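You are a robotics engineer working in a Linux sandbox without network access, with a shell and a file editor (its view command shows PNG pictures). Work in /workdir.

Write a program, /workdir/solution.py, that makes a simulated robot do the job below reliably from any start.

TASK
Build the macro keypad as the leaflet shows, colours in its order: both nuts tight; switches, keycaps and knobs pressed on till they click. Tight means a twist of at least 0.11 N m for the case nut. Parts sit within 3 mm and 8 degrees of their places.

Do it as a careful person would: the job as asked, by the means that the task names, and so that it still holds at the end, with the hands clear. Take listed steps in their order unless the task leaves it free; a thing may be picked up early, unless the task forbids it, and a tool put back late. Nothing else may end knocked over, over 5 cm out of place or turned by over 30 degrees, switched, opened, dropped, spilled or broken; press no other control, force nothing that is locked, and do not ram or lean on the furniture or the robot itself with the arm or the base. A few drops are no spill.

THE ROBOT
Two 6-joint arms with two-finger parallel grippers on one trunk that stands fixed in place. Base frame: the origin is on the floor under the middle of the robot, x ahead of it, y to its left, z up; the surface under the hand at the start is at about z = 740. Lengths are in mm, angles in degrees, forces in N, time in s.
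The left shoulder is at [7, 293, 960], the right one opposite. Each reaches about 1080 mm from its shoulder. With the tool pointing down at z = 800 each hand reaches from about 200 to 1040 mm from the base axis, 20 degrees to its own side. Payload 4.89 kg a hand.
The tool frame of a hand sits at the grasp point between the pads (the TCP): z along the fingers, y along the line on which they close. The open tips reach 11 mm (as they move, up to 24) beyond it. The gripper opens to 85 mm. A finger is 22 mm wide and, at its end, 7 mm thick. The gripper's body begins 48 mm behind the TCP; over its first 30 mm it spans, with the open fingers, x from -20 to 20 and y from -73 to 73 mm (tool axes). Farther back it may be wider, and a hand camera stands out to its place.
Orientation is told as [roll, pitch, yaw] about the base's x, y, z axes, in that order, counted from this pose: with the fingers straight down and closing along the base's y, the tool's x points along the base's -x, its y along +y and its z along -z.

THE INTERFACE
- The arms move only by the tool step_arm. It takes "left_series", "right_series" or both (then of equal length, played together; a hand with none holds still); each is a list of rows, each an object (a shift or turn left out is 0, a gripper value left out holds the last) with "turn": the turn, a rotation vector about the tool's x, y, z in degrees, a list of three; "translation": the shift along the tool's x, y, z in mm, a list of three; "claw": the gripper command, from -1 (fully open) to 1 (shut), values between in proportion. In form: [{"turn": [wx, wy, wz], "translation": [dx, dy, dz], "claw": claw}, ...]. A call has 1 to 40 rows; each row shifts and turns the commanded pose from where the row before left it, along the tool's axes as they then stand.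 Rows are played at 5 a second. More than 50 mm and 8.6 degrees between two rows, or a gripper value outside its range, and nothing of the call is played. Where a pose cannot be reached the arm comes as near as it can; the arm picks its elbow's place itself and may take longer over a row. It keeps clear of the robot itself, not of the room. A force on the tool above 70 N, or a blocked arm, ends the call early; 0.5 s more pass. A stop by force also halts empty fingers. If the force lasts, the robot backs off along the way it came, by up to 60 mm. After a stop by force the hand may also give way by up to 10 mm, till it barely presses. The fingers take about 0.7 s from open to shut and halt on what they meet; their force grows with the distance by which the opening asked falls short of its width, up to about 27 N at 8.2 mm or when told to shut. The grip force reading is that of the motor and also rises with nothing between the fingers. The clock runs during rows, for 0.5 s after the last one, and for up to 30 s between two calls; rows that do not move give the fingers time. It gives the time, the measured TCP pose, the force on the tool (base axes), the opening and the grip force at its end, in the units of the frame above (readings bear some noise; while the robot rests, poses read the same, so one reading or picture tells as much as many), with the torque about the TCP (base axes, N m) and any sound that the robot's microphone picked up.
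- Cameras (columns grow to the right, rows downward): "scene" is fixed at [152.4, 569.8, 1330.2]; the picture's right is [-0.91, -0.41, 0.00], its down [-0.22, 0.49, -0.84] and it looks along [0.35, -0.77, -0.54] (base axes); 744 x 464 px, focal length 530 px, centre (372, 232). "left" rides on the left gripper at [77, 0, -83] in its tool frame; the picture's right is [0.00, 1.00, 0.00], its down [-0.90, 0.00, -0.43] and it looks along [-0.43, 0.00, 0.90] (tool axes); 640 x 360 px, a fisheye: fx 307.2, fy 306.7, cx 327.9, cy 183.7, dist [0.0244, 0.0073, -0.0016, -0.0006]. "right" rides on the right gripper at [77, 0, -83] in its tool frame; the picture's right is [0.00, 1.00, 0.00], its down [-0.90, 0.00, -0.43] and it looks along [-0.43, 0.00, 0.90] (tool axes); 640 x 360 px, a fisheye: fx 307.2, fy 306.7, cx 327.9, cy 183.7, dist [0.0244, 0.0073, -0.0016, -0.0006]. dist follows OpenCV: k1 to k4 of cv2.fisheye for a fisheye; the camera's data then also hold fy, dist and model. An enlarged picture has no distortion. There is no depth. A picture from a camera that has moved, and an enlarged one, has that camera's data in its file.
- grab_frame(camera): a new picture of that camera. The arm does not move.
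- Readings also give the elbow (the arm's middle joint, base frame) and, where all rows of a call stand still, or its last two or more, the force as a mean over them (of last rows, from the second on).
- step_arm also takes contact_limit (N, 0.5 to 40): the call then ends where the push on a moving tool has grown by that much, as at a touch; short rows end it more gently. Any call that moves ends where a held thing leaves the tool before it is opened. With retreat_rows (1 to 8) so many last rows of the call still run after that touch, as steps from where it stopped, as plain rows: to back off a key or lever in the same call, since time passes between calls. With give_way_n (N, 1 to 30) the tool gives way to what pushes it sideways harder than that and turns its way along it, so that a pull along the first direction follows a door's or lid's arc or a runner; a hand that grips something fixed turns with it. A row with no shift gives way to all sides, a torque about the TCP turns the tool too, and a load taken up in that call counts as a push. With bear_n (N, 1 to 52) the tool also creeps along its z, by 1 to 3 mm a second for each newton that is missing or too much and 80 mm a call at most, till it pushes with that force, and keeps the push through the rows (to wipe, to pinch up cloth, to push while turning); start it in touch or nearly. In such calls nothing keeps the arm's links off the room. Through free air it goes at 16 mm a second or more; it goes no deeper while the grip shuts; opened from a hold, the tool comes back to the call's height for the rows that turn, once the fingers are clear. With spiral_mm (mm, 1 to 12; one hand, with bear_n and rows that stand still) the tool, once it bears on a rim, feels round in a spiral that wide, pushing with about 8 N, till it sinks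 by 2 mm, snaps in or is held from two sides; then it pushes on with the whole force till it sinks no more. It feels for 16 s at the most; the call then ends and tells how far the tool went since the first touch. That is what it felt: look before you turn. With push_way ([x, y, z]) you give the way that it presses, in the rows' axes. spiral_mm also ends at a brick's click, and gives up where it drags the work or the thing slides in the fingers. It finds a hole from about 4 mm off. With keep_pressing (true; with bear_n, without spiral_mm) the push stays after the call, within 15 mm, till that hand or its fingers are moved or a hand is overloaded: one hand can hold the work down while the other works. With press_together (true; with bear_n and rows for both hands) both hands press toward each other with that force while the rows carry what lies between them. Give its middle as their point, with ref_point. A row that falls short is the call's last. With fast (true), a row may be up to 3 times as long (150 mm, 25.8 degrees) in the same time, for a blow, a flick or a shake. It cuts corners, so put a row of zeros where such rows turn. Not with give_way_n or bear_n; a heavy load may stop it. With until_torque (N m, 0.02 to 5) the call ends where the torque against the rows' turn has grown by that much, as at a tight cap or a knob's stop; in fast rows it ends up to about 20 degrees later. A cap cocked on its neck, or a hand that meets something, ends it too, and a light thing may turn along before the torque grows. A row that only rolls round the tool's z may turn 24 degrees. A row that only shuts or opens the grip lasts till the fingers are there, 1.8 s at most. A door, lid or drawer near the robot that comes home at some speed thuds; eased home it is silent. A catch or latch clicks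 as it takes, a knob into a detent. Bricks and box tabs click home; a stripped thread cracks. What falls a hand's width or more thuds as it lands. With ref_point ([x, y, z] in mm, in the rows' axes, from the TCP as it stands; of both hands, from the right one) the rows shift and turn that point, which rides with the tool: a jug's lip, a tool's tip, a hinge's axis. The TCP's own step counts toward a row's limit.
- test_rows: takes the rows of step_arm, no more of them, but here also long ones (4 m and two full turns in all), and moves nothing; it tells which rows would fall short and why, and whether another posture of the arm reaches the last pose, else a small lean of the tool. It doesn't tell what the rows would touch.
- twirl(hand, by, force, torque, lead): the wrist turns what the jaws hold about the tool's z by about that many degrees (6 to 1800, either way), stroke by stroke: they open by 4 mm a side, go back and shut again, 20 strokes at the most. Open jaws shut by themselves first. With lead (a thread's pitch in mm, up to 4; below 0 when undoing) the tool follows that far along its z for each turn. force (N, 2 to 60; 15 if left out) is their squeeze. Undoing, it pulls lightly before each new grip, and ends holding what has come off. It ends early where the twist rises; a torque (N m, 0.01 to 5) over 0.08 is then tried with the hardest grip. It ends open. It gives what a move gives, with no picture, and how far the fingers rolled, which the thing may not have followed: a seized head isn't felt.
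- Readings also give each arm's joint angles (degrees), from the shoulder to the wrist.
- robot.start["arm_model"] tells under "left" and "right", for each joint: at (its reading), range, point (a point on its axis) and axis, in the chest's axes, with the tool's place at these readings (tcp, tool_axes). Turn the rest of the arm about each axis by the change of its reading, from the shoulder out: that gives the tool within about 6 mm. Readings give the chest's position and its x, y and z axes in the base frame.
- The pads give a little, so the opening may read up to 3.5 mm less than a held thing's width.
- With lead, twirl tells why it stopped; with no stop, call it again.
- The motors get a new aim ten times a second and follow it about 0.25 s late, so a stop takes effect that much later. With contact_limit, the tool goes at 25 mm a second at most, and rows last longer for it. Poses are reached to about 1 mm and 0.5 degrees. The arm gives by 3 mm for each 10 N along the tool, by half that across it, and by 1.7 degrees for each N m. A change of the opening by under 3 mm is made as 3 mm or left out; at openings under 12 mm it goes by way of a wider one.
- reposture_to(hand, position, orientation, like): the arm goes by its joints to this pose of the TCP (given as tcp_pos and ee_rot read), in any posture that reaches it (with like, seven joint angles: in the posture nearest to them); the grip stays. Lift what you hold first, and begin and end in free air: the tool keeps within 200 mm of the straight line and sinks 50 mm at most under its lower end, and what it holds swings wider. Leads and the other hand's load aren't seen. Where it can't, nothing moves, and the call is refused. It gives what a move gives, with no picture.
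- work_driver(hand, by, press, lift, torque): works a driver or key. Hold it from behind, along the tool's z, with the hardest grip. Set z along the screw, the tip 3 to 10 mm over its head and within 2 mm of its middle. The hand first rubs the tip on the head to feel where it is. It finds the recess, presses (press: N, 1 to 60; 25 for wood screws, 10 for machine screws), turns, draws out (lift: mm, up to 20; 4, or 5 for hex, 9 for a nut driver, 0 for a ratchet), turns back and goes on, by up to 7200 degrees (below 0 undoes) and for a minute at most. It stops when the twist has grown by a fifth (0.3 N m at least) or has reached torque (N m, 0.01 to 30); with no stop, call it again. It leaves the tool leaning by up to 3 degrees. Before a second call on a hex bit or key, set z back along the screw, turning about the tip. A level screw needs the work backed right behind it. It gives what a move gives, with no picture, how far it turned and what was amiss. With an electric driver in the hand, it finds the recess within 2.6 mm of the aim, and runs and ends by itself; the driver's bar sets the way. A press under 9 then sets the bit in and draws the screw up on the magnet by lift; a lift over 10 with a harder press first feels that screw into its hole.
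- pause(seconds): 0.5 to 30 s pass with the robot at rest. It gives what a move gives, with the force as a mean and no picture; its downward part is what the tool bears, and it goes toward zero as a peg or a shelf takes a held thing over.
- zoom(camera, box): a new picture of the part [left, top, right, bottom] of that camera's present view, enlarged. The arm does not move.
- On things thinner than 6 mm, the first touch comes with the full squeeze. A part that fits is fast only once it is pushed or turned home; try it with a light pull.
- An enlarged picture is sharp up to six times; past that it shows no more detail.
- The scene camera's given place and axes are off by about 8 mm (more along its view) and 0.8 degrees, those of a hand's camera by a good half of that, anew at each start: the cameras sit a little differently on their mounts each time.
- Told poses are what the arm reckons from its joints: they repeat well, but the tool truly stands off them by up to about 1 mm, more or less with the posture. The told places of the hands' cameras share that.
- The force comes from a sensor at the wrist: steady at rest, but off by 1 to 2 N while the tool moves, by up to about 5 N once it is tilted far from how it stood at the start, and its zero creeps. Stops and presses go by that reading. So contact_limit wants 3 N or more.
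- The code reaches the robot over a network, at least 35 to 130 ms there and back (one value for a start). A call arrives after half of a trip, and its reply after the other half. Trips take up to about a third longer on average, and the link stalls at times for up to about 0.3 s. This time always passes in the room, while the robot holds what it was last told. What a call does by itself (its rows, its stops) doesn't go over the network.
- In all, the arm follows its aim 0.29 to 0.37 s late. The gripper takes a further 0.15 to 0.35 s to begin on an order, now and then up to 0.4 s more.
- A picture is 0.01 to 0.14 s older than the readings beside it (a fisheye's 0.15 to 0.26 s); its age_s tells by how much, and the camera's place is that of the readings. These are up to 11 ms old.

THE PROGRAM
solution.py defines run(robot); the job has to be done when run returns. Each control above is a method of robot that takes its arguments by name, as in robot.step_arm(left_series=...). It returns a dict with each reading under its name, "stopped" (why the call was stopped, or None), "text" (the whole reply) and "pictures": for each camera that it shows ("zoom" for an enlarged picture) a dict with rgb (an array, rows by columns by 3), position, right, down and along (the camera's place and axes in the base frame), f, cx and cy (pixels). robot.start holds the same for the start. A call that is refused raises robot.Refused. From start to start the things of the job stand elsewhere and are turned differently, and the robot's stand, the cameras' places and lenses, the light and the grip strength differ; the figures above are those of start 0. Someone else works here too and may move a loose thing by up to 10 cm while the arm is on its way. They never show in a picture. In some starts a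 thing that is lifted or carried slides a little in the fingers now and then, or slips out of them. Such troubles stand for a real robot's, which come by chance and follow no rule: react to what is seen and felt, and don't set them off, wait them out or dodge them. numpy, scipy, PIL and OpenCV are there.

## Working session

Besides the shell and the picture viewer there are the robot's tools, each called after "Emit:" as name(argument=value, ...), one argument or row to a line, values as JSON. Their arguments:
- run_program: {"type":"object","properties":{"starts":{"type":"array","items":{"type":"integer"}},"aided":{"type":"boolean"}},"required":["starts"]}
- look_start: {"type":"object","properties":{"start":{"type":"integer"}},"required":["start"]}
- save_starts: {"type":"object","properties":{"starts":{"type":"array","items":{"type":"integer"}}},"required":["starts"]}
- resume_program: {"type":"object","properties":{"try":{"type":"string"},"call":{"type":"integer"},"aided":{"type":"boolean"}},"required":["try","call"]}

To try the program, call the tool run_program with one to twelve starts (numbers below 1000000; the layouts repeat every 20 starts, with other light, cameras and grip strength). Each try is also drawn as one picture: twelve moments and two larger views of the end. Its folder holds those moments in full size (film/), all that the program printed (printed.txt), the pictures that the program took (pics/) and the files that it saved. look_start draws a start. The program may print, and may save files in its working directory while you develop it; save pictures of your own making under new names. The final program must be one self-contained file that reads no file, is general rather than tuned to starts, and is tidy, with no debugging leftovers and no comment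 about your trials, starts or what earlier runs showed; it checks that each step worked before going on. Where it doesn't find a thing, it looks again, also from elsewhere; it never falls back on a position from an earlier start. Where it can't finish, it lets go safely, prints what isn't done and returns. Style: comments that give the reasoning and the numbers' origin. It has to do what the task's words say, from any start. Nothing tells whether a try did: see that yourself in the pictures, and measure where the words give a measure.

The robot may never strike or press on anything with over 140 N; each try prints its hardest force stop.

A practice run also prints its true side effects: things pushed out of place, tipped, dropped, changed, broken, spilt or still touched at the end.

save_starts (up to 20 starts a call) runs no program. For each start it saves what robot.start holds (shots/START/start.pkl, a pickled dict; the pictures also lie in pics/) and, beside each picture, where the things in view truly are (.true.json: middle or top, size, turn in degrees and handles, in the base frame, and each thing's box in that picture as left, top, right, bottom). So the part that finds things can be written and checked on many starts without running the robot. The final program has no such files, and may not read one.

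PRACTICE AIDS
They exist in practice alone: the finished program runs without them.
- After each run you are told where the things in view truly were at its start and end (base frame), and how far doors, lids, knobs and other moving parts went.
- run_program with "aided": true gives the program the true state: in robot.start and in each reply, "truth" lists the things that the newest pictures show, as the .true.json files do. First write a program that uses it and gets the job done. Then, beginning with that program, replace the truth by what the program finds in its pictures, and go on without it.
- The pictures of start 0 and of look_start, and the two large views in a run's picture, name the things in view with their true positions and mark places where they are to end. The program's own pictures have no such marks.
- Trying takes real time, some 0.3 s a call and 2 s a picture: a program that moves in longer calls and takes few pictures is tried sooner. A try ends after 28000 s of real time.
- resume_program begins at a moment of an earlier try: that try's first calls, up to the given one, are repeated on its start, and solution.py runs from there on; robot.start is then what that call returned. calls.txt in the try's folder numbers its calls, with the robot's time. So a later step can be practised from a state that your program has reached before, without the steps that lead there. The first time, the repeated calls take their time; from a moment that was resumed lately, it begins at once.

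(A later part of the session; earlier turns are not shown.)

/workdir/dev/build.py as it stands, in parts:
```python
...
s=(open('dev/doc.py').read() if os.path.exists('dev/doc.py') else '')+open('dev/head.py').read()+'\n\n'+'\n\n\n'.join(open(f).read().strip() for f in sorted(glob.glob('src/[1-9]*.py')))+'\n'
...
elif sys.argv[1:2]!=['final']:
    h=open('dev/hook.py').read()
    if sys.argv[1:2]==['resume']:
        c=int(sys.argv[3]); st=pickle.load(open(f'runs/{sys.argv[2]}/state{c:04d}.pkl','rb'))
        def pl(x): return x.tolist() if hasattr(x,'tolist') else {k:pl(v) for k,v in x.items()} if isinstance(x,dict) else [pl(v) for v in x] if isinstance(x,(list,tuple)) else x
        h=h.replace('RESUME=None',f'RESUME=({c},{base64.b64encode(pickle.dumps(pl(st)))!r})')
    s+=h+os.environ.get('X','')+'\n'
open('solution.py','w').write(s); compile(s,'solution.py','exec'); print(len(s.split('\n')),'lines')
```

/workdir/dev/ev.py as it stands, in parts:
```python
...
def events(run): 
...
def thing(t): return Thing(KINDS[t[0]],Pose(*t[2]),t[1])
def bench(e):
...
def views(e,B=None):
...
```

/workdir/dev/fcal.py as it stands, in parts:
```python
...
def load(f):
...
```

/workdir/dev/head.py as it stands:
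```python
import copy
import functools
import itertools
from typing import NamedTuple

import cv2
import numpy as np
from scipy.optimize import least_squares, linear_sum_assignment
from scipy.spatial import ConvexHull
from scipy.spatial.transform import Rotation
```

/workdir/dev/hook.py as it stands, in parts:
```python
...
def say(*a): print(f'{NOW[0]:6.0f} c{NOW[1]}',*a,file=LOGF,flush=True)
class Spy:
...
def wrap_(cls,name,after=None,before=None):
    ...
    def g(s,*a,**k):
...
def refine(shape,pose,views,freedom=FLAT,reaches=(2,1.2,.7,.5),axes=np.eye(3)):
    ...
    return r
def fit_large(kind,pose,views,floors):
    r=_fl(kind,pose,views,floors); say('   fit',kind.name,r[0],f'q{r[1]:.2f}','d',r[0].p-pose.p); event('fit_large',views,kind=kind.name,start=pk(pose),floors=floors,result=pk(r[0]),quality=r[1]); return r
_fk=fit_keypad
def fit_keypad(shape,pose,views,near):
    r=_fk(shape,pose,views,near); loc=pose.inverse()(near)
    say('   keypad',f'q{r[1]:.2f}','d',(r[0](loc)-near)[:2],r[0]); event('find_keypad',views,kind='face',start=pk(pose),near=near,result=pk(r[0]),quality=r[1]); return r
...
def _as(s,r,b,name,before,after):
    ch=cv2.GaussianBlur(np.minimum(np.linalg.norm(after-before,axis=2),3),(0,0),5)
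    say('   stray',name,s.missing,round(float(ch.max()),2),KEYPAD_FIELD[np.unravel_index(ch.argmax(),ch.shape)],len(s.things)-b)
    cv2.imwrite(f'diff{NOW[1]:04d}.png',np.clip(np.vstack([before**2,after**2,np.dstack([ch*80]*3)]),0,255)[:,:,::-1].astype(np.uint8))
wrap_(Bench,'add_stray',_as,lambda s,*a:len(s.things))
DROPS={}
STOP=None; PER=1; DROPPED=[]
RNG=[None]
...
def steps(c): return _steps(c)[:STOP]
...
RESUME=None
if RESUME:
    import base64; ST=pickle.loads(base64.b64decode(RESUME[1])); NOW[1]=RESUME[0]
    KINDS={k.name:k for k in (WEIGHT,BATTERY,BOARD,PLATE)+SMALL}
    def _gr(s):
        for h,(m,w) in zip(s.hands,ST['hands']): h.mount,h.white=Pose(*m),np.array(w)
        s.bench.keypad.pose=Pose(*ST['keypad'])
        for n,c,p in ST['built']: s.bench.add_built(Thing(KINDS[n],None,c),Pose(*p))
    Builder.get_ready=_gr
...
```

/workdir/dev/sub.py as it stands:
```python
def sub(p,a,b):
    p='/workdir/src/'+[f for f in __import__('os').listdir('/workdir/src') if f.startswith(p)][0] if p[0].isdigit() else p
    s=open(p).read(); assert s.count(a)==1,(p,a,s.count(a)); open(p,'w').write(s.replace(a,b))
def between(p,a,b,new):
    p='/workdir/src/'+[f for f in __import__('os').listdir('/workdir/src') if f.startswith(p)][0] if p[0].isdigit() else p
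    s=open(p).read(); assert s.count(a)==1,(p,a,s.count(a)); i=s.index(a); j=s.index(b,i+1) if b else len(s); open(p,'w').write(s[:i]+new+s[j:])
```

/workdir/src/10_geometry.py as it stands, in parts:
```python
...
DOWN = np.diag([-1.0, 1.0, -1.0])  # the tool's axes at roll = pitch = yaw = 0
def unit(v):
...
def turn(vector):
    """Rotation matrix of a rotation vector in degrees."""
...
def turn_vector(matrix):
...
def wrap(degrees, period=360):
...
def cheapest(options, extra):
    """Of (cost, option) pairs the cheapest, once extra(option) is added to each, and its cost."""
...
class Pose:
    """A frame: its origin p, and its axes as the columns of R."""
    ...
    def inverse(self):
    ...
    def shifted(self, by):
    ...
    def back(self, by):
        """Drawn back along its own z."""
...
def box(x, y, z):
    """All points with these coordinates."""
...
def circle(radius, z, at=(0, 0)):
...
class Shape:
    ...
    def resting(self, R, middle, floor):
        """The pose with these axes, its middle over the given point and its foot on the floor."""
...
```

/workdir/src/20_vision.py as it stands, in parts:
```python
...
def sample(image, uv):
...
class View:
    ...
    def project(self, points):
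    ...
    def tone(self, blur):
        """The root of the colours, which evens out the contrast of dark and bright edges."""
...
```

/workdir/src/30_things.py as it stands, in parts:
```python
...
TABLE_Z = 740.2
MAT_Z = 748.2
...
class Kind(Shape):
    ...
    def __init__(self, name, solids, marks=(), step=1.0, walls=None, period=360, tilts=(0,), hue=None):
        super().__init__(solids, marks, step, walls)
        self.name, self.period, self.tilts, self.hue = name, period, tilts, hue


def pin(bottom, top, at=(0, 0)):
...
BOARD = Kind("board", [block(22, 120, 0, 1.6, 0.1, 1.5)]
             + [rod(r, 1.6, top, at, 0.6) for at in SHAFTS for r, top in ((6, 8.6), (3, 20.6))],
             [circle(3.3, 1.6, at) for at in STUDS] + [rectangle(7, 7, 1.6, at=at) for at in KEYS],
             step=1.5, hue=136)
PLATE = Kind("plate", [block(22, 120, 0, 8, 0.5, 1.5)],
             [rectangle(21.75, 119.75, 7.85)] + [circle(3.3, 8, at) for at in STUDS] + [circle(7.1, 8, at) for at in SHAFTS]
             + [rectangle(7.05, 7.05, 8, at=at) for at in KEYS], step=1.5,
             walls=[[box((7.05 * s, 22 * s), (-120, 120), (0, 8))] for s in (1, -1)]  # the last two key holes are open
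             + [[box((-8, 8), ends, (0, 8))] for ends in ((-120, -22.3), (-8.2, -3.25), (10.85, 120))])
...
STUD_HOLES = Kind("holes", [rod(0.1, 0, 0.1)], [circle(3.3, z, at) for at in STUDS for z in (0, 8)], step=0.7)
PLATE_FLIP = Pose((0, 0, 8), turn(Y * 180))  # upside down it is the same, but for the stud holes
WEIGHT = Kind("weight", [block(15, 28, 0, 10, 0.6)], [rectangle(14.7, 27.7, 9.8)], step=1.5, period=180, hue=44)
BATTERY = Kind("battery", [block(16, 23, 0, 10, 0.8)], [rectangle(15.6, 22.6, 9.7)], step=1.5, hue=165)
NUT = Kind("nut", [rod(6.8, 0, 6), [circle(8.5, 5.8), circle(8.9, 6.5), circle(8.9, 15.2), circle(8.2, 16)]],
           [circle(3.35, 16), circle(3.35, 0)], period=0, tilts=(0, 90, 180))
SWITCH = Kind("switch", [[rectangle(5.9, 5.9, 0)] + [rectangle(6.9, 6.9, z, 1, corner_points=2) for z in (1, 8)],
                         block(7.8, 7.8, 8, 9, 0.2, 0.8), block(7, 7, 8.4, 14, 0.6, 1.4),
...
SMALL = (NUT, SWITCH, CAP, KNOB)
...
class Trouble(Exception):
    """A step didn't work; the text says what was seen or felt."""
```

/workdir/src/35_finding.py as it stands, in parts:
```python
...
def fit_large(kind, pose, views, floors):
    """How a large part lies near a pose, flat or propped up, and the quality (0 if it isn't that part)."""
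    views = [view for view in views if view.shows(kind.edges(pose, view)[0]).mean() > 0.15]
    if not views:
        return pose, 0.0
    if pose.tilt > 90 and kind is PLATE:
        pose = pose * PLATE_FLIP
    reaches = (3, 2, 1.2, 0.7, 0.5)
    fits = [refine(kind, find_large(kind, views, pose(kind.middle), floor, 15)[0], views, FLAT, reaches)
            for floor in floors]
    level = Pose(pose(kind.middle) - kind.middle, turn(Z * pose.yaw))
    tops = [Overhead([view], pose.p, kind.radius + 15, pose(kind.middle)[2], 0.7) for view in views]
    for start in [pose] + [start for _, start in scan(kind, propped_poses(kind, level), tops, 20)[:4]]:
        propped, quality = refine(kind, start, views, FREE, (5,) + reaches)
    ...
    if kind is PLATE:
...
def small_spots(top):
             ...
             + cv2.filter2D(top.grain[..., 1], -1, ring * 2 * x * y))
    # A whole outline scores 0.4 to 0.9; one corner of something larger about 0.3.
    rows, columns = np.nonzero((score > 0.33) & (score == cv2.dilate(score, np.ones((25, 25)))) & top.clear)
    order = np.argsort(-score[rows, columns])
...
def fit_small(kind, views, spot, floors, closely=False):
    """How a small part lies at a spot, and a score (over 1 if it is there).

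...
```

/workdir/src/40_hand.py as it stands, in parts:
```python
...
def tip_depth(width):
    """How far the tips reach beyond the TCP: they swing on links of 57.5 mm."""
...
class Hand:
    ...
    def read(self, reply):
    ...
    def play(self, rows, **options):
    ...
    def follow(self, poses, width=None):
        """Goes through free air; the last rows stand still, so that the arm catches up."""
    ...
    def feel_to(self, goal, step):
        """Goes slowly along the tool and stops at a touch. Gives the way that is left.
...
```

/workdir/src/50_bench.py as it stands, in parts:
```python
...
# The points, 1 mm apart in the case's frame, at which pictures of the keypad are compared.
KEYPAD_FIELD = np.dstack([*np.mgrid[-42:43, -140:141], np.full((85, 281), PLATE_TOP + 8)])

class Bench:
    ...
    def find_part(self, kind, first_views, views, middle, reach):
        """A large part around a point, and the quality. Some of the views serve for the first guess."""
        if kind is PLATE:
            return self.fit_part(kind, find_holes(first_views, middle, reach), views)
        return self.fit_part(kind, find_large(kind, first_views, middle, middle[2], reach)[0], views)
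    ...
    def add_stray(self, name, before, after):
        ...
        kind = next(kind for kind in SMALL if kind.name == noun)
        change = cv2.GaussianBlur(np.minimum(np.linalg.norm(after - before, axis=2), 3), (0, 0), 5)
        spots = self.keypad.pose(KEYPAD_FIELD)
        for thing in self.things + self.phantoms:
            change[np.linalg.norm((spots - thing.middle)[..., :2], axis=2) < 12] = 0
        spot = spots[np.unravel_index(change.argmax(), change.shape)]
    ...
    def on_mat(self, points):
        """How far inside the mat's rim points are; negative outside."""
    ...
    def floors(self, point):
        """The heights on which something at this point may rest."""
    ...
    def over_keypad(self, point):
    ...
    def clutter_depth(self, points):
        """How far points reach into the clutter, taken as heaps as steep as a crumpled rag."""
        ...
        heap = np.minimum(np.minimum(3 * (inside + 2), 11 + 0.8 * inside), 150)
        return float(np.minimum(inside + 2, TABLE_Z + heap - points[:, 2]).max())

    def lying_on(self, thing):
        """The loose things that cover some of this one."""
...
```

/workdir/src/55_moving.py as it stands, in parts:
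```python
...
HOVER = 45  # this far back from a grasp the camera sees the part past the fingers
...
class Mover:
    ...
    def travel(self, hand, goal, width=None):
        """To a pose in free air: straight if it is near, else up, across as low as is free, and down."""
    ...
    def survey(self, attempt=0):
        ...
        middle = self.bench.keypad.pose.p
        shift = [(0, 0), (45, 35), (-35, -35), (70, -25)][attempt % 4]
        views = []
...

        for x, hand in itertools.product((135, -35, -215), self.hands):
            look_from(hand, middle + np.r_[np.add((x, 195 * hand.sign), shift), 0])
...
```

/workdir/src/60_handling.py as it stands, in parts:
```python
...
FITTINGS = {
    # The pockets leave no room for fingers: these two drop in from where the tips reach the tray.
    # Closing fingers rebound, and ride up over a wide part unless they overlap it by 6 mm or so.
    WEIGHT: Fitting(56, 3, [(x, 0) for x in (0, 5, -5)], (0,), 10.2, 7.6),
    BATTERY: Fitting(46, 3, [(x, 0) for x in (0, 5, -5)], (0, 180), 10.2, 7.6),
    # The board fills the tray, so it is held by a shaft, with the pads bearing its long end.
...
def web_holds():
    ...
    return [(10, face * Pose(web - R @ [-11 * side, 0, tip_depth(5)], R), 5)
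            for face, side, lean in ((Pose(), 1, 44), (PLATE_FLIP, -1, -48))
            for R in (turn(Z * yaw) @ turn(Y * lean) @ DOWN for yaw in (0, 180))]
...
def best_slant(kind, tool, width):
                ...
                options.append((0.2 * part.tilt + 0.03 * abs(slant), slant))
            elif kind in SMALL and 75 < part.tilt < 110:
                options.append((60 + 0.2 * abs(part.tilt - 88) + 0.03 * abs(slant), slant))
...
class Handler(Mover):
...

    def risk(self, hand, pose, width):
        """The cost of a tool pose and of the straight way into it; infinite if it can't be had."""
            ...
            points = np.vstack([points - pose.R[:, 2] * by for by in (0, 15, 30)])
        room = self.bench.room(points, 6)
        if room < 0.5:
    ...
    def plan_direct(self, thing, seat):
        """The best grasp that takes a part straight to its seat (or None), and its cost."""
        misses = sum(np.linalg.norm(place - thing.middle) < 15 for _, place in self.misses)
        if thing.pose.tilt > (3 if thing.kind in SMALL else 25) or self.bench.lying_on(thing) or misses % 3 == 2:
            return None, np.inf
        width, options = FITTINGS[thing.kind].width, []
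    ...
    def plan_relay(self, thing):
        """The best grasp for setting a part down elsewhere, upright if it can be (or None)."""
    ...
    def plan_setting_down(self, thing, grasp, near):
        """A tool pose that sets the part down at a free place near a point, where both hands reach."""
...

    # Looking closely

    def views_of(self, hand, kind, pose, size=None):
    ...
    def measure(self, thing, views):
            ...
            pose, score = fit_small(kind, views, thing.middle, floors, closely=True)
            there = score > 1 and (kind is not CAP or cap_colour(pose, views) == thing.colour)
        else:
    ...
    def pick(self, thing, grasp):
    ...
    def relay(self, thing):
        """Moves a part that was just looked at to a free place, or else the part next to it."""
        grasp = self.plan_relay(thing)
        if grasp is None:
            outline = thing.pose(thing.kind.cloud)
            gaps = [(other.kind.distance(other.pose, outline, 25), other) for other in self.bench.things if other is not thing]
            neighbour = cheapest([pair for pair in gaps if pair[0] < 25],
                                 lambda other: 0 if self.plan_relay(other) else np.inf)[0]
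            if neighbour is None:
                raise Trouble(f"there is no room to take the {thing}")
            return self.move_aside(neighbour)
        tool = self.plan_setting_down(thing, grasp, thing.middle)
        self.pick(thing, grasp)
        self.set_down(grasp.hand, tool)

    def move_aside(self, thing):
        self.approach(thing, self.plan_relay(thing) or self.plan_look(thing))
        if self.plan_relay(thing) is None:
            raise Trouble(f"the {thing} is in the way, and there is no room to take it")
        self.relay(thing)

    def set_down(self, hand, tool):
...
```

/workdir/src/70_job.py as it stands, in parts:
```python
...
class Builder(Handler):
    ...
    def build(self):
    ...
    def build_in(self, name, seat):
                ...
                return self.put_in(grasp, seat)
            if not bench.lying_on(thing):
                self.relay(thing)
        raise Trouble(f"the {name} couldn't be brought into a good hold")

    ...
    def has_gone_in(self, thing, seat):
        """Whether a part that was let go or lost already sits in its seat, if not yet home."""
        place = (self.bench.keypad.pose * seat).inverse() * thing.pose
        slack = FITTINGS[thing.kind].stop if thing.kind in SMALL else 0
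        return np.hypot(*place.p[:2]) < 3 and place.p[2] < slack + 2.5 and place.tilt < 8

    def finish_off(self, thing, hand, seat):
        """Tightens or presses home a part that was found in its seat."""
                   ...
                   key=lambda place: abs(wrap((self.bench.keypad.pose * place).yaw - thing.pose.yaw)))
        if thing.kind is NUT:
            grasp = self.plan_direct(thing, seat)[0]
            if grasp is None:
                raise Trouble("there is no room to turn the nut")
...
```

```bash
cd /workdir; export OMP_NUM_THREADS=1 OPENBLAS_NUM_THREADS=1; cp -r src /tmp/src_031; python - <<'E'
exec(open('dev/sub.py').read())
sub('30','''        self.name, self.period, self.tilts, self.hue = name, period, tilts, hue
''','''        self.name, self.period, self.tilts, self.hue = name, period, tilts, hue
        self.flip = Pose(2 * self.middle * Z, turn(Y * 180))  # turns it over in its place
''')
sub('30','''PLATE_FLIP = Pose((0, 0, 8), turn(Y * 180))  # upside down it is the same, but for the stud holes
''','')
sub('30','''step=1.5, hue=165)
''','''step=1.5, hue=165)
LABEL_ENDS = box(np.arange(2, 8, 0.3), np.r_[-17:-11.5:0.3, 12:17.3:0.3], [10])  # of the battery's longer line of print
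CREASE = np.vstack([np.linspace((x - 12, -22.4, 10), (x + 12, 22.4, 10), 60) for x in (-0.5, 0.5)])
''')
sub('35','''    if pose.tilt > 90 and kind is PLATE:
        pose = pose * PLATE_FLIP
''','''    if pose.tilt > 90 and kind is not BOARD:
        pose = pose * kind.flip
''')
between('35','''    if kind is PLATE:
        up, down =''','def fit_keypad','''    return right_way_up(kind, pose, views), quality


''')
sub('35','''def fit_large(kind''','''def right_way_up(kind, pose, views):
    """Turns a fitted pose to agree with what the outline doesn't tell, for a part that fell may lie on its back.

    The plate's stud holes lie to one side. The battery has its label on top and, as in the
    leaflet, the longer line on the far side. The weight's underside shows a slanting crease.
    """
    def detail(points, mirror):
        shades = [[sample(view.tone(1), view.project(pose((points + [0.8 * k, -0.5 * k, 0]) * [mirror, 1, 1]))[:, None])
                   for k in (-1, 0, 1)] for view in views if unit(pose.inverse()(view.camera.p))[2] > 0.2]
        return sum(np.abs(a - 2 * b + c).mean() for a, b, c in shades)

    if kind is BOARD:
        return pose
    if kind is PLATE:
        up, down = (refine(STUD_HOLES, way, views, (0.5, 0.5, 0, 0, 0, 0.2), (1,))[1] for way in (pose, pose * kind.flip))
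        return pose * kind.flip if down > up + 0.05 else pose
    if sum(unit(pose.inverse()(view.camera.p))[2] for view in views) < 0:
        pose = pose * kind.flip  # on edge, it shows its other face
    # Print or a crease gives 5 times the detail of its mirror image or more.
    here, mirrored = (detail(LABEL_ENDS if kind is BATTERY else CREASE, mirror) for mirror in (1, -1))
    if here > 3 * mirrored:
        return pose if kind is BATTERY else pose * kind.flip
    if kind is BATTERY:
        return pose * (Pose(R=turn(Z * 180)) if mirrored > 3 * here else kind.flip)
    return pose


def fit_large(kind''')
sub('35','''    # A whole outline scores 0.4 to 0.9; one corner of something larger about 0.3.
    rows, columns = np.nonzero((score > 0.33)''','''    # A whole outline scores 0.4 to 0.9, a dark one on the dark bench 0.3, and a straight edge 0.2.
    rows, columns = np.nonzero((score > 0.25)''')
sub('35','(over 1 if it is there)','(1.2 to 1.8 if it is there)')
sub('60','there = score > 1 and','there = score > 1.12 and')
sub('60','(PLATE_FLIP, -1, -48)','(PLATE.flip, -1, -48)')
sub('60','elif kind in SMALL and 75 < part.tilt < 110:','elif kind.radius < 100 and 75 < part.tilt < 110:')
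sub('50','np.mgrid[-42:43, -140:141], np.full((85, 281)','np.mgrid[-29:30, -121:122], np.full((59, 243)')
sub('50','''        change = cv2.GaussianBlur(np.minimum(np.linalg.norm(after - before, axis=2), 3), (0, 0), 5)
''','''        change = np.linalg.norm(after / np.median(after / before) - before, axis=2)  # the exposure varies
        change = cv2.GaussianBlur(np.minimum(change, 3), (0, 0), 5, borderType=cv2.BORDER_CONSTANT)
''')
sub('50','axis=2) < 12] = 0','axis=2) < 15] = 0')
sub('50','''        return float(np.minimum(inside + 2, TABLE_Z + heap - points[:, 2]).max())''','''        floor = np.where(self.on_mat(points) > 0, MAT_Z, TABLE_Z)
        return float(np.minimum(inside + 2, floor + heap - points[:, 2]).max())''')
sub('55','[(0, 0), (45, 35), (-35, -35), (70, -25)]','[(0, 0), (-35, 35), (45, -35), (-60, -25)]')
sub('55','(135, -35, -215)','(135, -45, -230)')
# nudge
sub('60','''    def risk(self, hand, pose, width):''','''    def misses_at(self, thing):
        return sum(np.linalg.norm(place - thing.middle) < 12 for _, place in self.misses)

    def risk(self, hand, pose, width, without=None):''')
sub('60','room = self.bench.room(points, 6)','room = self.bench.room(points, 6, without)')
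sub('60','''        misses = sum(np.linalg.norm(place - thing.middle) < 15 for _, place in self.misses)
        if thing.pose.tilt > (3 if thing.kind in SMALL else 25) or self.bench.lying_on(thing) or misses % 3 == 2:
''','''        steep = thing.pose.tilt > (3 if thing.kind in SMALL else 25)
        if steep or self.bench.lying_on(thing) or self.misses_at(thing) % 4 > 1:  # after two misses, try another way
''')
sub('60','''    # Looking closely
''','''    def plan_nudge(self, thing, home):
        """A level stroke of the shut fingers: the hand, the pose at which it meets the part, and the shift.

        It goes to the part's seat if the part hangs over that, else into the open.
        """
        def risk(stroke):
            hand, touch, shift = stroke
            return self.risk(hand, touch.shifted(-3 * unit(shift)), 0) + self.risk(hand, touch.shifted(shift), 0, thing)

        outline = thing.pose(thing.kind.cloud) - thing.middle
        shifts = []
        for shift in circle(15, 0):
            moved = outline[outline[:, 2] > 0] + thing.middle + shift
            room = min(self.bench.room(moved, 15, thing), -self.bench.clutter_depth(moved * [1, 1, 0]))
            shifts.append((10 + 60 / max(1, room), shift))
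        homeward = (home(thing.kind.middle) - thing.middle) * [1, 1, 0]
        if np.linalg.norm(homeward) < 8 and thing.pose.tilt < 45:
            shifts.append((0, homeward + unit(homeward)))
        options = []
        for (cost, shift), tips in itertools.product(shifts, np.arange(-2, outline[:, 2].max() - 1.5, 2)):
            way = unit(shift)
            before = outline[(outline[:, 2] > tips) & (np.abs(outline @ np.cross(Z, way)) < 8)]
            if len(before):  # the narrow side of the fingers, 11 mm from their middle, does the pushing
                p = thing.middle + way * ((before @ way).min() - 11) + Z * (tips + tip_depth(0))
                options += [(cost + 0.3 * tips, (hand, Pose(p, np.c_[x, np.cross(-Z, x), -Z]), shift))
                            for hand in self.hands for x in (way, -way)]
        return cheapest(options, risk)[0]

    # Looking closely
''')
sub('60','''        """Moves a part that was just looked at to a free place, or else the part next to it."""
        grasp = self.plan_relay(thing)
        if grasp is None:
            outline''','''        """Moves a part that was just looked at to a free place, or else the part next to it.

        Tells whether there was a way to do either.
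        """
        grasp = self.plan_relay(thing)
        if grasp is None:
            outline''')
sub('60','''            if neighbour is None:
                raise Trouble(f"there is no room to take the {thing}")
            return self.move_aside(neighbour)
        tool = self.plan_setting_down(thing, grasp, thing.middle)
        self.pick(thing, grasp)
        self.set_down(grasp.hand, tool)
''','''            return neighbour is not None and self.move_aside(neighbour)
        tool = self.plan_setting_down(thing, grasp, thing.middle)
        self.pick(thing, grasp)
        self.set_down(grasp.hand, tool)
        return True
''')
sub('60','''        if self.plan_relay(thing) is None:
            raise Trouble(f"the {thing} is in the way, and there is no room to take it")
        self.relay(thing)
''','''        return self.plan_relay(thing) is not None and self.relay(thing)

    def nudge(self, thing, home):
        """Pushes a part that can't be taken where it lies."""
        stroke = self.plan_nudge(thing, home)
        if stroke is None:
            raise Trouble(f"there is no room to take or to push the {thing}")
        hand, touch, shift = stroke
        start = touch.shifted(-3 * unit(shift))
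        self.misses.append((start, thing.middle))  # if it stays there, the next stroke is another
        self.travel(hand, start.back(HOVER), 0)
        if hand.feel_to(start, 5) > 2:
            raise Trouble(f"the fingers touched something on their way to the {thing}")
        hand.play(hand.rows(hand.way(start, touch.shifted(shift), 2) + 2 * [touch.shifted(shift)]), contact_limit=4)
        thing.pose = thing.pose.shifted((hand.pose.p - touch.p) * [1, 1, 0])
        hand.aim = hand.pose
        clear = hand.aim.shifted(-3 * unit(shift))
        hand.follow([clear, clear] + hand.way(clear, clear.back(HOVER), 20))
''')
sub('70','''            if not bench.lying_on(thing):
                self.relay(thing)
''','''            if not bench.lying_on(thing) and (self.misses_at(thing) % 4 == 3 or not self.relay(thing)):
                self.nudge(thing, bench.keypad.pose * seat)
''')
between('70','''        place = (self.bench.keypad.pose * seat).inverse() * thing.pose
''','''    def finish_off''','''        off = thing.middle - (self.bench.keypad.pose * seat)(thing.kind.middle)
        if thing.kind in SMALL:
            return np.hypot(*off[:2]) < 3 and off[2] < FITTINGS[thing.kind].stop + 2.5 and thing.pose.tilt < 8
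        return np.hypot(*off[:2]) < 3 and off[2] < 2.5 and abs(wrap(thing.pose.tilt, 180)) < 5

''')
sub('70','''        if thing.kind is NUT:
            grasp = self.plan_direct(thing, seat)[0]
''','''        if thing.kind not in SMALL and np.linalg.norm(turn_vector((self.bench.keypad.pose * seat).R.T @ thing.pose.R)) > 90:
            print(f"The {thing} fell into its pocket the wrong way round, and the fingers can't get at it.")
        if thing.kind is NUT:
            grasp = self.plan_direct(thing, seat)[0]
''')
sub('dev/hook.py','''    ch=cv2.GaussianBlur(np.minimum(np.linalg.norm(after-before,axis=2),3),(0,0),5)''','''    ch=cv2.GaussianBlur(np.minimum(np.linalg.norm(after/np.median(after/before)-before,axis=2),3),(0,0),5,borderType=cv2.BORDER_CONSTANT)''')
sub('dev/hook.py','''DROPS={}
''','''wrap_(Handler,'plan_nudge',lambda s,r,b,t,h:say('  NUDGE',t,t.pose,r and (r[0].side,r[1]*Pose(R=DOWN),r[2])))
DROPS={}
''')
E
cat > /tmp/t8.py <<'E'
import sys; sys.argv=['x']; exec(open('dev/ev.py').read())
class R: start=pickle.load(open('shots/3/start.pkl','rb'))
def builder(run,call):
    E=events(run); e=[e for e in E if 'result' in e and e['views'][-1]['id']==call][0]; s=[x for x in E if x['tag']=='survey' and x['views'][-1]['id']<call][-1]
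    B=bench(s); B.read(views(s),s['middle']); b=bench(e); b.map,b.clutter=B.map,B.clutter
    H=Builder(R); H.bench=b
    spot=e.get('spot'); spot=Pose(*e['start']).p if spot is None else spot
    t=min(b.things,key=lambda t:np.linalg.norm(t.middle-spot)); t.pose=Pose(*e['result'])
    return H,t,e
if __name__=='__main__':
  for run,call in (('031_start34',1010),('031_start35',1004),('031_start37',155),('031_start51',797)):
    H,t,e=builder(run,call); seat=H.bench.keypad.pose*Pose(H.steps[len(H.bench.built)][1])
    print(run,t,t.pose,t.middle,'seat',seat)
    for k in range(3):
        t0=time.time(); r=H.plan_nudge(t,seat); print('   ',r and (r[0].side,r[1]*Pose(R=DOWN),'tips',r[1].p[2]-tip_depth(0),r[2]),round(time.time()-t0,1))
        if r: H.misses.append((r[1].shifted(-3*unit(r[2])),t.middle))
  for run,call in (('031_start34',178),('031_start35',118)):
    H,t,e=builder(run,call); t.pose=right_way_up(t.kind,t.pose,views(e)); print(t,t.pose)
    for k in range(2):
        t0=time.time(); g=H.plan_relay(t); tool=H.plan_setting_down(t,g,t.middle); p=tool*g.tool.inverse(); print('  ',g.hand.side,t.pose*g.tool*Pose(R=DOWN),g.width,'->',tool*Pose(R=DOWN),p,round(time.time()-t0,1))
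        R_=turn(unit(np.cross(Z,p.R[:,2]))*(90-p.tilt))@p.R; t.pose=t.kind.resting(R_,p(t.kind.middle),H.bench.floors(p.p)[0])
E
python /tmp/t8.py
```

```text
031_start34 switch [605.4 -73.4 771.6] y0.3 t33.0 [610.3  -73.43 779.11] seat [610.3 -73.  765.2] y-0.1 t0.0
    ('right', [608.  -92.6 803.3] y83.2 t0.0, 'tips', np.float64(779.1138641674995), array([ 0.17,  1.39, -0.  ])) 0.2
    ('right', [630.  -68.1 801.3] y15.0 t0.0, 'tips', np.float64(777.1138641674995), array([-14.49,  -3.88,   0.  ])) 1.4
    ('left', [608.3 -90.3 809.3] y-96.8 t0.0, 'tips', np.float64(785.1138641674995), array([ 0.17,  1.39, -0.  ])) 1.4
031_start35 orange cap [629.4  53.2 757.2] y137.5 t90.0 [624.92  57.25 757.25] seat [558.9  66.2 779.7] y-0.3 t0.0
    ('left', [615.5  73.6 779.5] y-60.0 t0.0, 'tips', np.float64(755.247864798039), array([  7.5 , -12.99,   0.  ])) 1.6
    ('left', [641.2  47.9 779.5] y-30.0 t0.0, 'tips', np.float64(755.247864798039), array([-12.99,   7.5 ,   0.  ])) 1.6
    ('right', [624.9  77.5 781.5] y90.0 t0.0, 'tips', np.float64(757.247864798039), array([ -0., -15.,   0.])) 1.7
031_start37 weight [556.4 -97.5 758.5] y0.2 t11.8 [556.42 -98.49 763.42] seat [556.  -99.8 753.4] y0.3 t0.0
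    ('right', [568.1 -60.  795.6] y73.2 t0.0, 'tips', np.float64(771.4239126783964), array([-0.7 , -2.31, -0.  ])) 0.1
    ('right', [568.1 -60.  795.6] y73.2 t0.0, 'tips', np.float64(771.4239126783964), array([-0.7 , -2.31, -0.  ])) 0.7
    ('left', [556.4 -59.9 791.6] y-90.0 t0.0, 'tips', np.float64(767.4239126783964), array([ -0., -15.,   0.])) 0.6
031_start51 red cap [692.8  97.8 783.6] y131.5 t108.0 [697.08 101.63 781.78] seat [706.6  85.1 779.7] y0.1 t0.0
    ('left', [711.3  87.4 812. ] y-45.0 t0.0, 'tips', np.float64(787.7819110870498), array([-10.61,  10.61,   0.  ])) 1.0
    ('left', [702.5  81.5 812. ] y-75.0 t0.0, 'tips', np.float64(787.7819110870498), array([-3.88, 14.49,  0.  ])) 1.5
    ('left', [715.7  96.6 814. ] y-15.0 t0.0, 'tips', np.float64(789.7819110870498), array([-14.49,   3.88,   0.  ])) 1.5
battery [ 535.1 -141.8  758.2] y-90.0 t180.0
   right [ 530.4 -142.1  772. ] y4.1 t14.0 46.00000000000001 -> [ 468.6 -125.3  765.2] y90.0 t64.0 [ 468.6 -137.8  757.8] y-90.0 t102.0 7.2
   right [ 468.6 -152.7  771.6] y90.0 t14.0 46.00000000000001 -> [468.5 -70.7 763.1] y90.0 t60.0 [468.5 -81.3 744.4] y-90.0 t16.0 5.1
weight [496.8  47.7 758.2] y-90.0 t180.0
   left [494.9  47.6 768.6] y1.8 t7.0 56.0 -> [373.3 -12.5 762.6] y0.0 t64.0 [364.1 -12.5 757.4] y0.0 t109.0 8.1
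   left [350.5 -12.5 767.9] y0.0 t35.0 56.0 -> [344.5 -94.8 764.9] y-90.0 t28.0 [344.5 -89.8 746.7] y-90.0 t27.0 4.9
```

```bash
cd /workdir; export OMP_NUM_THREADS=1 OPENBLAS_NUM_THREADS=1; python - <<'E'
exec(open('dev/sub.py').read())
sub('60','elif kind.radius < 100 and 75 < part.tilt < 110:','elif kind.radius < 100 and 75 < part.tilt < (110 if kind in SMALL else 100):  # on its side, half way')
sub('60','''    def plan_nudge(self, thing, home):''','''    def plan_nudge(self, thing):''')
sub('60','''        It goes to the part's seat if the part hangs over that, else into the open.
''','''        A part that hangs on the rim of its pocket is pushed downhill, any other into the open.
''')
sub('60','''        homeward = (home(thing.kind.middle) - thing.middle) * [1, 1, 0]
        if np.linalg.norm(homeward) < 8 and thing.pose.tilt < 45:
            shifts.append((0, homeward + unit(homeward)))
''','''        normal = thing.pose.R[:, 2]
        if thing.kind not in SMALL and self.bench.over_keypad(thing.middle) and abs(normal[2]) < 0.998:
            shifts.append((0, 5 * unit(normal * normal[2] * [1, 1, 0])))
''')
sub('60','''    def nudge(self, thing, home):''','''    def nudge(self, thing):''')
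sub('60','self.plan_nudge(thing, home)','self.plan_nudge(thing)')
sub('70','self.nudge(thing, bench.keypad.pose * seat)','self.nudge(thing)')
sub('dev/hook.py',"lambda s,r,b,t,h:say('  NUDGE'","lambda s,r,b,t:say('  NUDGE'")
E
sed -i 's/plan_nudge(t,seat)/plan_nudge(t)/; s/for k in range(3)/for k in range(2)/' /tmp/t8.py; python /tmp/t8.py; ls runs/031_start37/state* runs/031_start34/state0* | tr '\n' ' '
```

```text
031_start34 switch [605.4 -73.4 771.6] y0.3 t33.0 [610.3  -73.43 779.11] seat [610.3 -73.  765.2] y-0.1 t0.0
    ('right', [630.  -68.1 801.3] y15.0 t0.0, 'tips', np.float64(777.1138641674995), array([-14.49,  -3.88,   0.  ])) 1.5
    ('left', [591.4 -68.4 805.3] y-15.0 t0.0, 'tips', np.float64(781.1138641674995), array([14.49, -3.88,  0.  ])) 1.5
031_start35 orange cap [629.4  53.2 757.2] y137.5 t90.0 [624.92  57.25 757.25] seat [558.9  66.2 779.7] y-0.3 t0.0
    ('left', [615.5  73.6 779.5] y-60.0 t0.0, 'tips', np.float64(755.247864798039), array([  7.5 , -12.99,   0.  ])) 1.8
    ('left', [641.2  47.9 779.5] y-30.0 t0.0, 'tips', np.float64(755.247864798039), array([-12.99,   7.5 ,   0.  ])) 1.8
031_start37 weight [556.4 -97.5 758.5] y0.2 t11.8 [556.42 -98.49 763.42] seat [556.  -99.8 753.4] y0.3 t0.0
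    ('left', [557.1 -59.9 791.6] y-90.9 t0.0, 'tips', np.float64(767.4239126783964), array([-0.08, -5.  ,  0.  ])) 0.1
    ('left', [557.1 -59.9 789.6] y-90.9 t0.0, 'tips', np.float64(765.4239126783964), array([-0.08, -5.  ,  0.  ])) 0.1
031_start51 red cap [692.8  97.8 783.6] y131.5 t108.0 [697.08 101.63 781.78] seat [706.6  85.1 779.7] y0.1 t0.0
    ('left', [711.3  87.4 812. ] y-45.0 t0.0, 'tips', np.float64(787.7819110870498), array([-10.61,  10.61,   0.  ])) 1.1
    ('left', [702.5  81.5 812. ] y-75.0 t0.0, 'tips', np.float64(787.7819110870498), array([-3.88, 14.49,  0.  ])) 1.6
battery [ 535.1 -141.8  758.2] y-90.0 t180.0
   right [ 530.9 -142.1  772.3] y4.1 t21.0 46.00000000000001 -> [ 468.6 -124.   762.3] y90.0 t64.0 [ 468.6 -137.7  756.9] y-90.0 t95.0 6.7
   right [ 468.6 -152.7  771.6] y90.0 t14.0 46.00000000000001 -> [468.5 -70.7 763.1] y90.0 t60.0 [468.5 -81.3 744.4] y-90.0 t16.0 6.0
weight [496.8  47.7 758.2] y-90.0 t180.0
   left [487.7  47.4 770.4] y1.8 t28.0 56.0 -> [376.9 -12.5 763.9] y0.0 t64.0 [364.4 -12.5 755.2] y0.0 t88.0 7.9
   left [350.5 -12.5 767.9] y0.0 t35.0 56.0 -> [344.5 -94.8 764.9] y-90.0 t28.0 [344.5 -89.8 746.7] y-90.0 t27.0 5.2
runs/031_start34/state0039.pkl runs/031_start34/state0071.pkl runs/031_start34/state0107.pkl runs/031_start34/state0137.pkl runs/031_start34/state0174.pkl runs/031_start34/state0191.pkl runs/031_start34/state0232.pkl runs/031_start34/state0292.pkl runs/031_start34/state0316.pkl runs/031_start34/state0356.pkl runs/031_start34/state0377.pkl runs/031_start34/state0406.pkl runs/031_start34/state0433.pkl runs/031_start34/state0497.pkl runs/031_start34/state0527.pkl runs/031_start34/state0556.pkl runs/031_start34/state0602.pkl runs/031_start34/state0650.pkl runs/031_start34/state0696.pkl runs/031_start34/state0734.pkl runs/031_start34/state0779.pkl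 runs/031_start34/state0798.pkl runs/031_start34/state0837.pkl runs/031_start34/state0877.pkl runs/031_start34/state0896.pkl runs/031_start34/state0935.pkl runs/031_start34/state0967.pkl runs/031_start37/state0039.pkl runs/031_start37/state0114.pkl runs/031_start37/state0151.pkl runs/031_start37/state0178.pkl runs/031_start37/state0205.pkl runs/031_start37/state0232.pkl runs/031_start37/state0259.pkl runs/031_start37/state0286.pkl runs/031_start37/state0313.pkl runs/031_start37/state0340.pkl 
```

```bash
cd /workdir; export OMP_NUM_THREADS=1 OPENBLAS_NUM_THREADS=1; grep -E "^ *(151|174) " runs/031_start37/calls.txt runs/031_start34/calls.txt | head; ls runs/031_start35/state0[01]* runs/031_start35/state100* | tr '\n' ' '; python - <<'E'
exec(open('dev/sub.py').read())
between('dev/build.py',"        c=int(sys.argv[3])","    s+=h+",'''        def pl(x): return x.tolist() if hasattr(x,'tolist') else {k:pl(v) for k,v in x.items()} if isinstance(x,dict) else [pl(v) for v in x] if isinstance(x,(list,tuple)) else x
        D={}
        for run,c in zip(sys.argv[2::2],map(int,sys.argv[3::2])):
            t=[float(l.split()[0]) for l in open(f'runs/{run}/log.txt') if f' c{c} TAKE' in l][0]
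            D[t]=(c,pl(pickle.load(open(f'runs/{run}/state{c:04d}.pkl','rb'))))
        h=h.replace('RESUME=None',f'RESUME={base64.b64encode(pickle.dumps(D))!r}')
''')
sub('dev/hook.py',"""    import base64; ST=pickle.loads(base64.b64decode(RESUME[1])); NOW[1]=RESUME[0]
""","""    import base64; STS=pickle.loads(base64.b64decode(RESUME)); MORE=1
""")
sub('dev/hook.py',"""    def _gr(s):
""","""    def _gr(s):
        global STOP
        NOW[1],ST=STS[min(STS,key=lambda t:abs(t-s.robot.start['time_s']))]; STOP=len(ST['built'])+MORE; say('RESUME',s.robot.start['time_s'],list(STS))
""")
E
python dev/build.py resume 031_start37 151 031_start34 174 031_start35 114
```

```text
runs/031_start37/calls.txt:151 264.2 s zoom
runs/031_start37/calls.txt:174 326.1 s zoom
runs/031_start34/calls.txt:151 286.1 s step_arm
runs/031_start34/calls.txt:174 308.4 s zoom
runs/031_start35/state0039.pkl runs/031_start35/state0114.pkl runs/031_start35/state0131.pkl runs/031_start35/state0169.pkl runs/031_start35/state0199.pkl runs/031_start35/state1000.pkl 2170 lines
```

Emit:
resume_program(
  try="031_start37",
  call=151,
)

```text
start 37: the program ran to its end; ended at 408 s after 64 calls; force stops 0; side effects: none; picture: runs/032_start37/film.png
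truly, at the start (base frame, mm): brass weight middle [695.0, -30.0, 753.0], turned 83.0 degrees; battery pack middle [682.0, 153.0, 753.0], turned -70.0 degrees; circuit board middle [669.0, 27.0, 766.0], turned -74.0 degrees; switch plate middle [740.0, -200.0, 752.0], turned -87.0 degrees; case nut middle [747.0, -367.0, 756.0], turned -45.0 degrees; case nut middle [740.0, -476.0, 756.0], turned -11.0 degrees; keypad switch middle [430.0, 109.0, 749.0], turned -38.0 degrees; keypad switch middle [486.0, 8.0, 757.0], turned 2.0 degrees; keypad switch middle [458.0, 49.0, 749.0], turned -5.0 degrees; keypad switch middle [544.0, 79.0, 757.0], turned -53.0 degrees; keypad switch middle [457.0, -38.0, 749.0], turned -15.0 degrees; keypad switch middle [507.0, 132.0, 757.0], turned 0.0 degrees; red blank keycap middle [464.0, -354.0, 753.0], turned -50.0 degrees; orange blank keycap middle [456.0, -404.0, 746.0], turned 161.0 degrees; yellow blank keycap middle [457.0, -458.0, 750.0], turned -63.0 degrees; green blank keycap middle [509.0, -451.0, 754.0], turned 53.0 degrees
truly, at the end (base frame, mm): brass weight middle [558.0, -102.0, 758.0], turned 90.0 degrees; battery pack middle [682.0, 153.0, 753.0], turned -70.0 degrees; circuit board middle [387.0, -44.0, 751.0], turned -90.0 degrees; switch plate middle [740.0, -200.0, 752.0], turned -87.0 degrees; case nut middle [747.0, -367.0, 756.0], turned -45.0 degrees; case nut middle [740.0, -476.0, 756.0], turned -11.0 degrees; keypad switch middle [430.0, 109.0, 749.0], turned -38.0 degrees; keypad switch middle [486.0, 8.0, 757.0], turned 2.0 degrees; keypad switch middle [458.0, 49.0, 749.0], turned -5.0 degrees; keypad switch middle [544.0, 79.0, 757.0], turned -53.0 degrees; keypad switch middle [457.0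, -38.0, 749.0], turned -15.0 degrees; keypad switch middle [507.0, 132.0, 757.0], turned 0.0 degrees; red blank keycap middle [464.0, -354.0, 753.0], turned -50.0 degrees; orange blank keycap middle [456.0, -404.0, 746.0], turned 161.0 degrees; yellow blank keycap middle [457.0, -459.0, 750.0], turned -63.0 degrees; green blank keycap middle [509.0, -451.0, 754.0], turned 53.0 degrees
weight, attempt 1: the fingers closed to 0 mm at the weight
The weight fell into its pocket the wrong way round, and the fingers can't get at it.
built 1 sim 407.5
```

Emit:
resume_program(
  try="031_start34",
  call=174,
)

```text
start 34: the program ran to its end; ended at 465 s after 71 calls; force stops 0; side effects: none; picture: runs/033_start34/film.png
truly, at the start (base frame, mm): brass weight middle [714.0, 84.0, 753.0], turned -140.0 degrees; battery pack middle [775.0, 228.0, 753.0], turned -48.0 degrees; circuit board middle [754.0, -102.0, 768.0], turned -71.0 degrees; switch plate middle [779.0, -97.0, 752.0], turned -90.0 degrees; case nut middle [711.0, -276.0, 756.0], turned 99.0 degrees; case nut middle [876.0, -357.0, 748.0], turned 10.0 degrees; keypad switch middle [421.0, 230.0, 749.0], turned 160.0 degrees; keypad switch middle [393.0, 113.0, 749.0], turned 131.0 degrees; keypad switch middle [601.0, 76.0, 757.0], turned -178.0 degrees; keypad switch middle [532.0, 113.0, 757.0], turned 50.0 degrees; keypad switch middle [505.0, 29.0, 748.0], turned 95.0 degrees; keypad switch middle [529.0, 195.0, 757.0], turned -127.0 degrees; red blank keycap middle [476.0, -287.0, 746.0], turned -21.0 degrees; orange blank keycap middle [504.0, -385.0, 746.0], turned -102.0 degrees; yellow blank keycap middle [378.0, -412.0, 746.0], turned -4.0 degrees; green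 blank keycap middle [533.0, -289.0, 754.0], turned 64.0 degrees
truly, at the end (base frame, mm): brass weight middle [608.0, -52.0, 758.0], turned -90.0 degrees; battery pack middle [608.0, -142.0, 758.0], turned -90.0 degrees; circuit board middle [754.0, -102.0, 768.0], turned -71.0 degrees; switch plate middle [779.0, -97.0, 752.0], turned -90.0 degrees; case nut middle [711.0, -276.0, 756.0], turned 99.0 degrees; case nut middle [876.0, -357.0, 748.0], turned 10.0 degrees; keypad switch middle [421.0, 230.0, 749.0], turned 160.0 degrees; keypad switch middle [393.0, 113.0, 749.0], turned 131.0 degrees; keypad switch middle [601.0, 76.0, 757.0], turned -178.0 degrees; keypad switch middle [532.0, 113.0, 757.0], turned 50.0 degrees; keypad switch middle [505.0, 29.0, 748.0], turned 95.0 degrees; keypad switch middle [529.0, 195.0, 757.0], turned -127.0 degrees; red blank keycap middle [476.0, -287.0, 746.0], turned -21.0 degrees; orange blank keycap middle [504.0, -385.0, 746.0], turned -102.0 degrees; yellow blank keycap middle [378.0, -412.0, 746.0], turned -4.0 degrees; green blank keycap middle [533.0, -289.0, 754.0], turned 64.0 degrees
built 2 sim 464.9
```

Emit:
resume_program(
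  try="031_start35",
  call=114,
)

```text
start 35: the program ran to its end; ended at 458 s after 117 calls; force stops 0; side effects: none; picture: runs/034_start35/film.png
truly, at the start (base frame, mm): brass weight middle [638.0, 208.0, 753.0], turned 92.0 degrees; battery pack middle [749.0, 288.0, 753.0], turned 40.0 degrees; circuit board middle [653.0, 99.0, 769.0], turned 90.0 degrees; switch plate middle [725.0, -27.0, 752.0], turned -103.0 degrees; case nut middle [635.0, -149.0, 756.0], turned 67.0 degrees; case nut middle [667.0, -233.0, 756.0], turned -97.0 degrees; keypad switch middle [458.0, 283.0, 749.0], turned -180.0 degrees; keypad switch middle [562.0, 156.0, 757.0], turned 66.0 degrees; keypad switch middle [429.0, 172.0, 749.0], turned 179.0 degrees; keypad switch middle [484.0, 249.0, 757.0], turned 73.0 degrees; keypad switch middle [527.0, 161.0, 757.0], turned -173.0 degrees; keypad switch middle [503.0, 116.0, 757.0], turned 57.0 degrees; red blank keycap middle [515.0, -276.0, 754.0], turned 78.0 degrees; orange blank keycap middle [408.0, -184.0, 746.0], turned -161.0 degrees; yellow blank keycap middle [459.0, -238.0, 750.0], turned 78.0 degrees; green blank keycap middle [499.0, -82.0, 754.0], turned 177.0 degrees
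truly, at the end (base frame, mm): brass weight middle [558.0, 48.0, 758.0], turned -89.0 degrees; battery pack middle [749.0, 288.0, 753.0], turned 40.0 degrees; circuit board middle [419.0, 17.0, 751.0], turned 90.0 degrees; switch plate middle [725.0, -27.0, 752.0], turned -103.0 degrees; case nut middle [635.0, -149.0, 756.0], turned 67.0 degrees; case nut middle [667.0, -233.0, 756.0], turned -97.0 degrees; keypad switch middle [458.0, 283.0, 749.0], turned -180.0 degrees; keypad switch middle [562.0, 156.0, 757.0], turned 66.0 degrees; keypad switch middle [429.0, 172.0, 749.0], turned 179.0 degrees; keypad switch middle [484.0, 249.0, 757.0], turned 73.0 degrees; keypad switch middle [527.0, 161.0, 757.0], turned -173.0 degrees; keypad switch middle [503.0, 116.0, 757.0], turned 57.0 degrees; red blank keycap middle [515.0, -276.0, 754.0], turned 78.0 degrees; orange blank keycap middle [408.0, -184.0, 746.0], turned -161.0 degrees; yellow blank keycap middle [459.0, -238.0, 750.0], turned 79.0 degrees; green blank keycap middle [499.0, -82.0, 754.0], turned 177.0 degrees
weight, attempt 1: the weight left the fingers
built 1 sim 457.9
```

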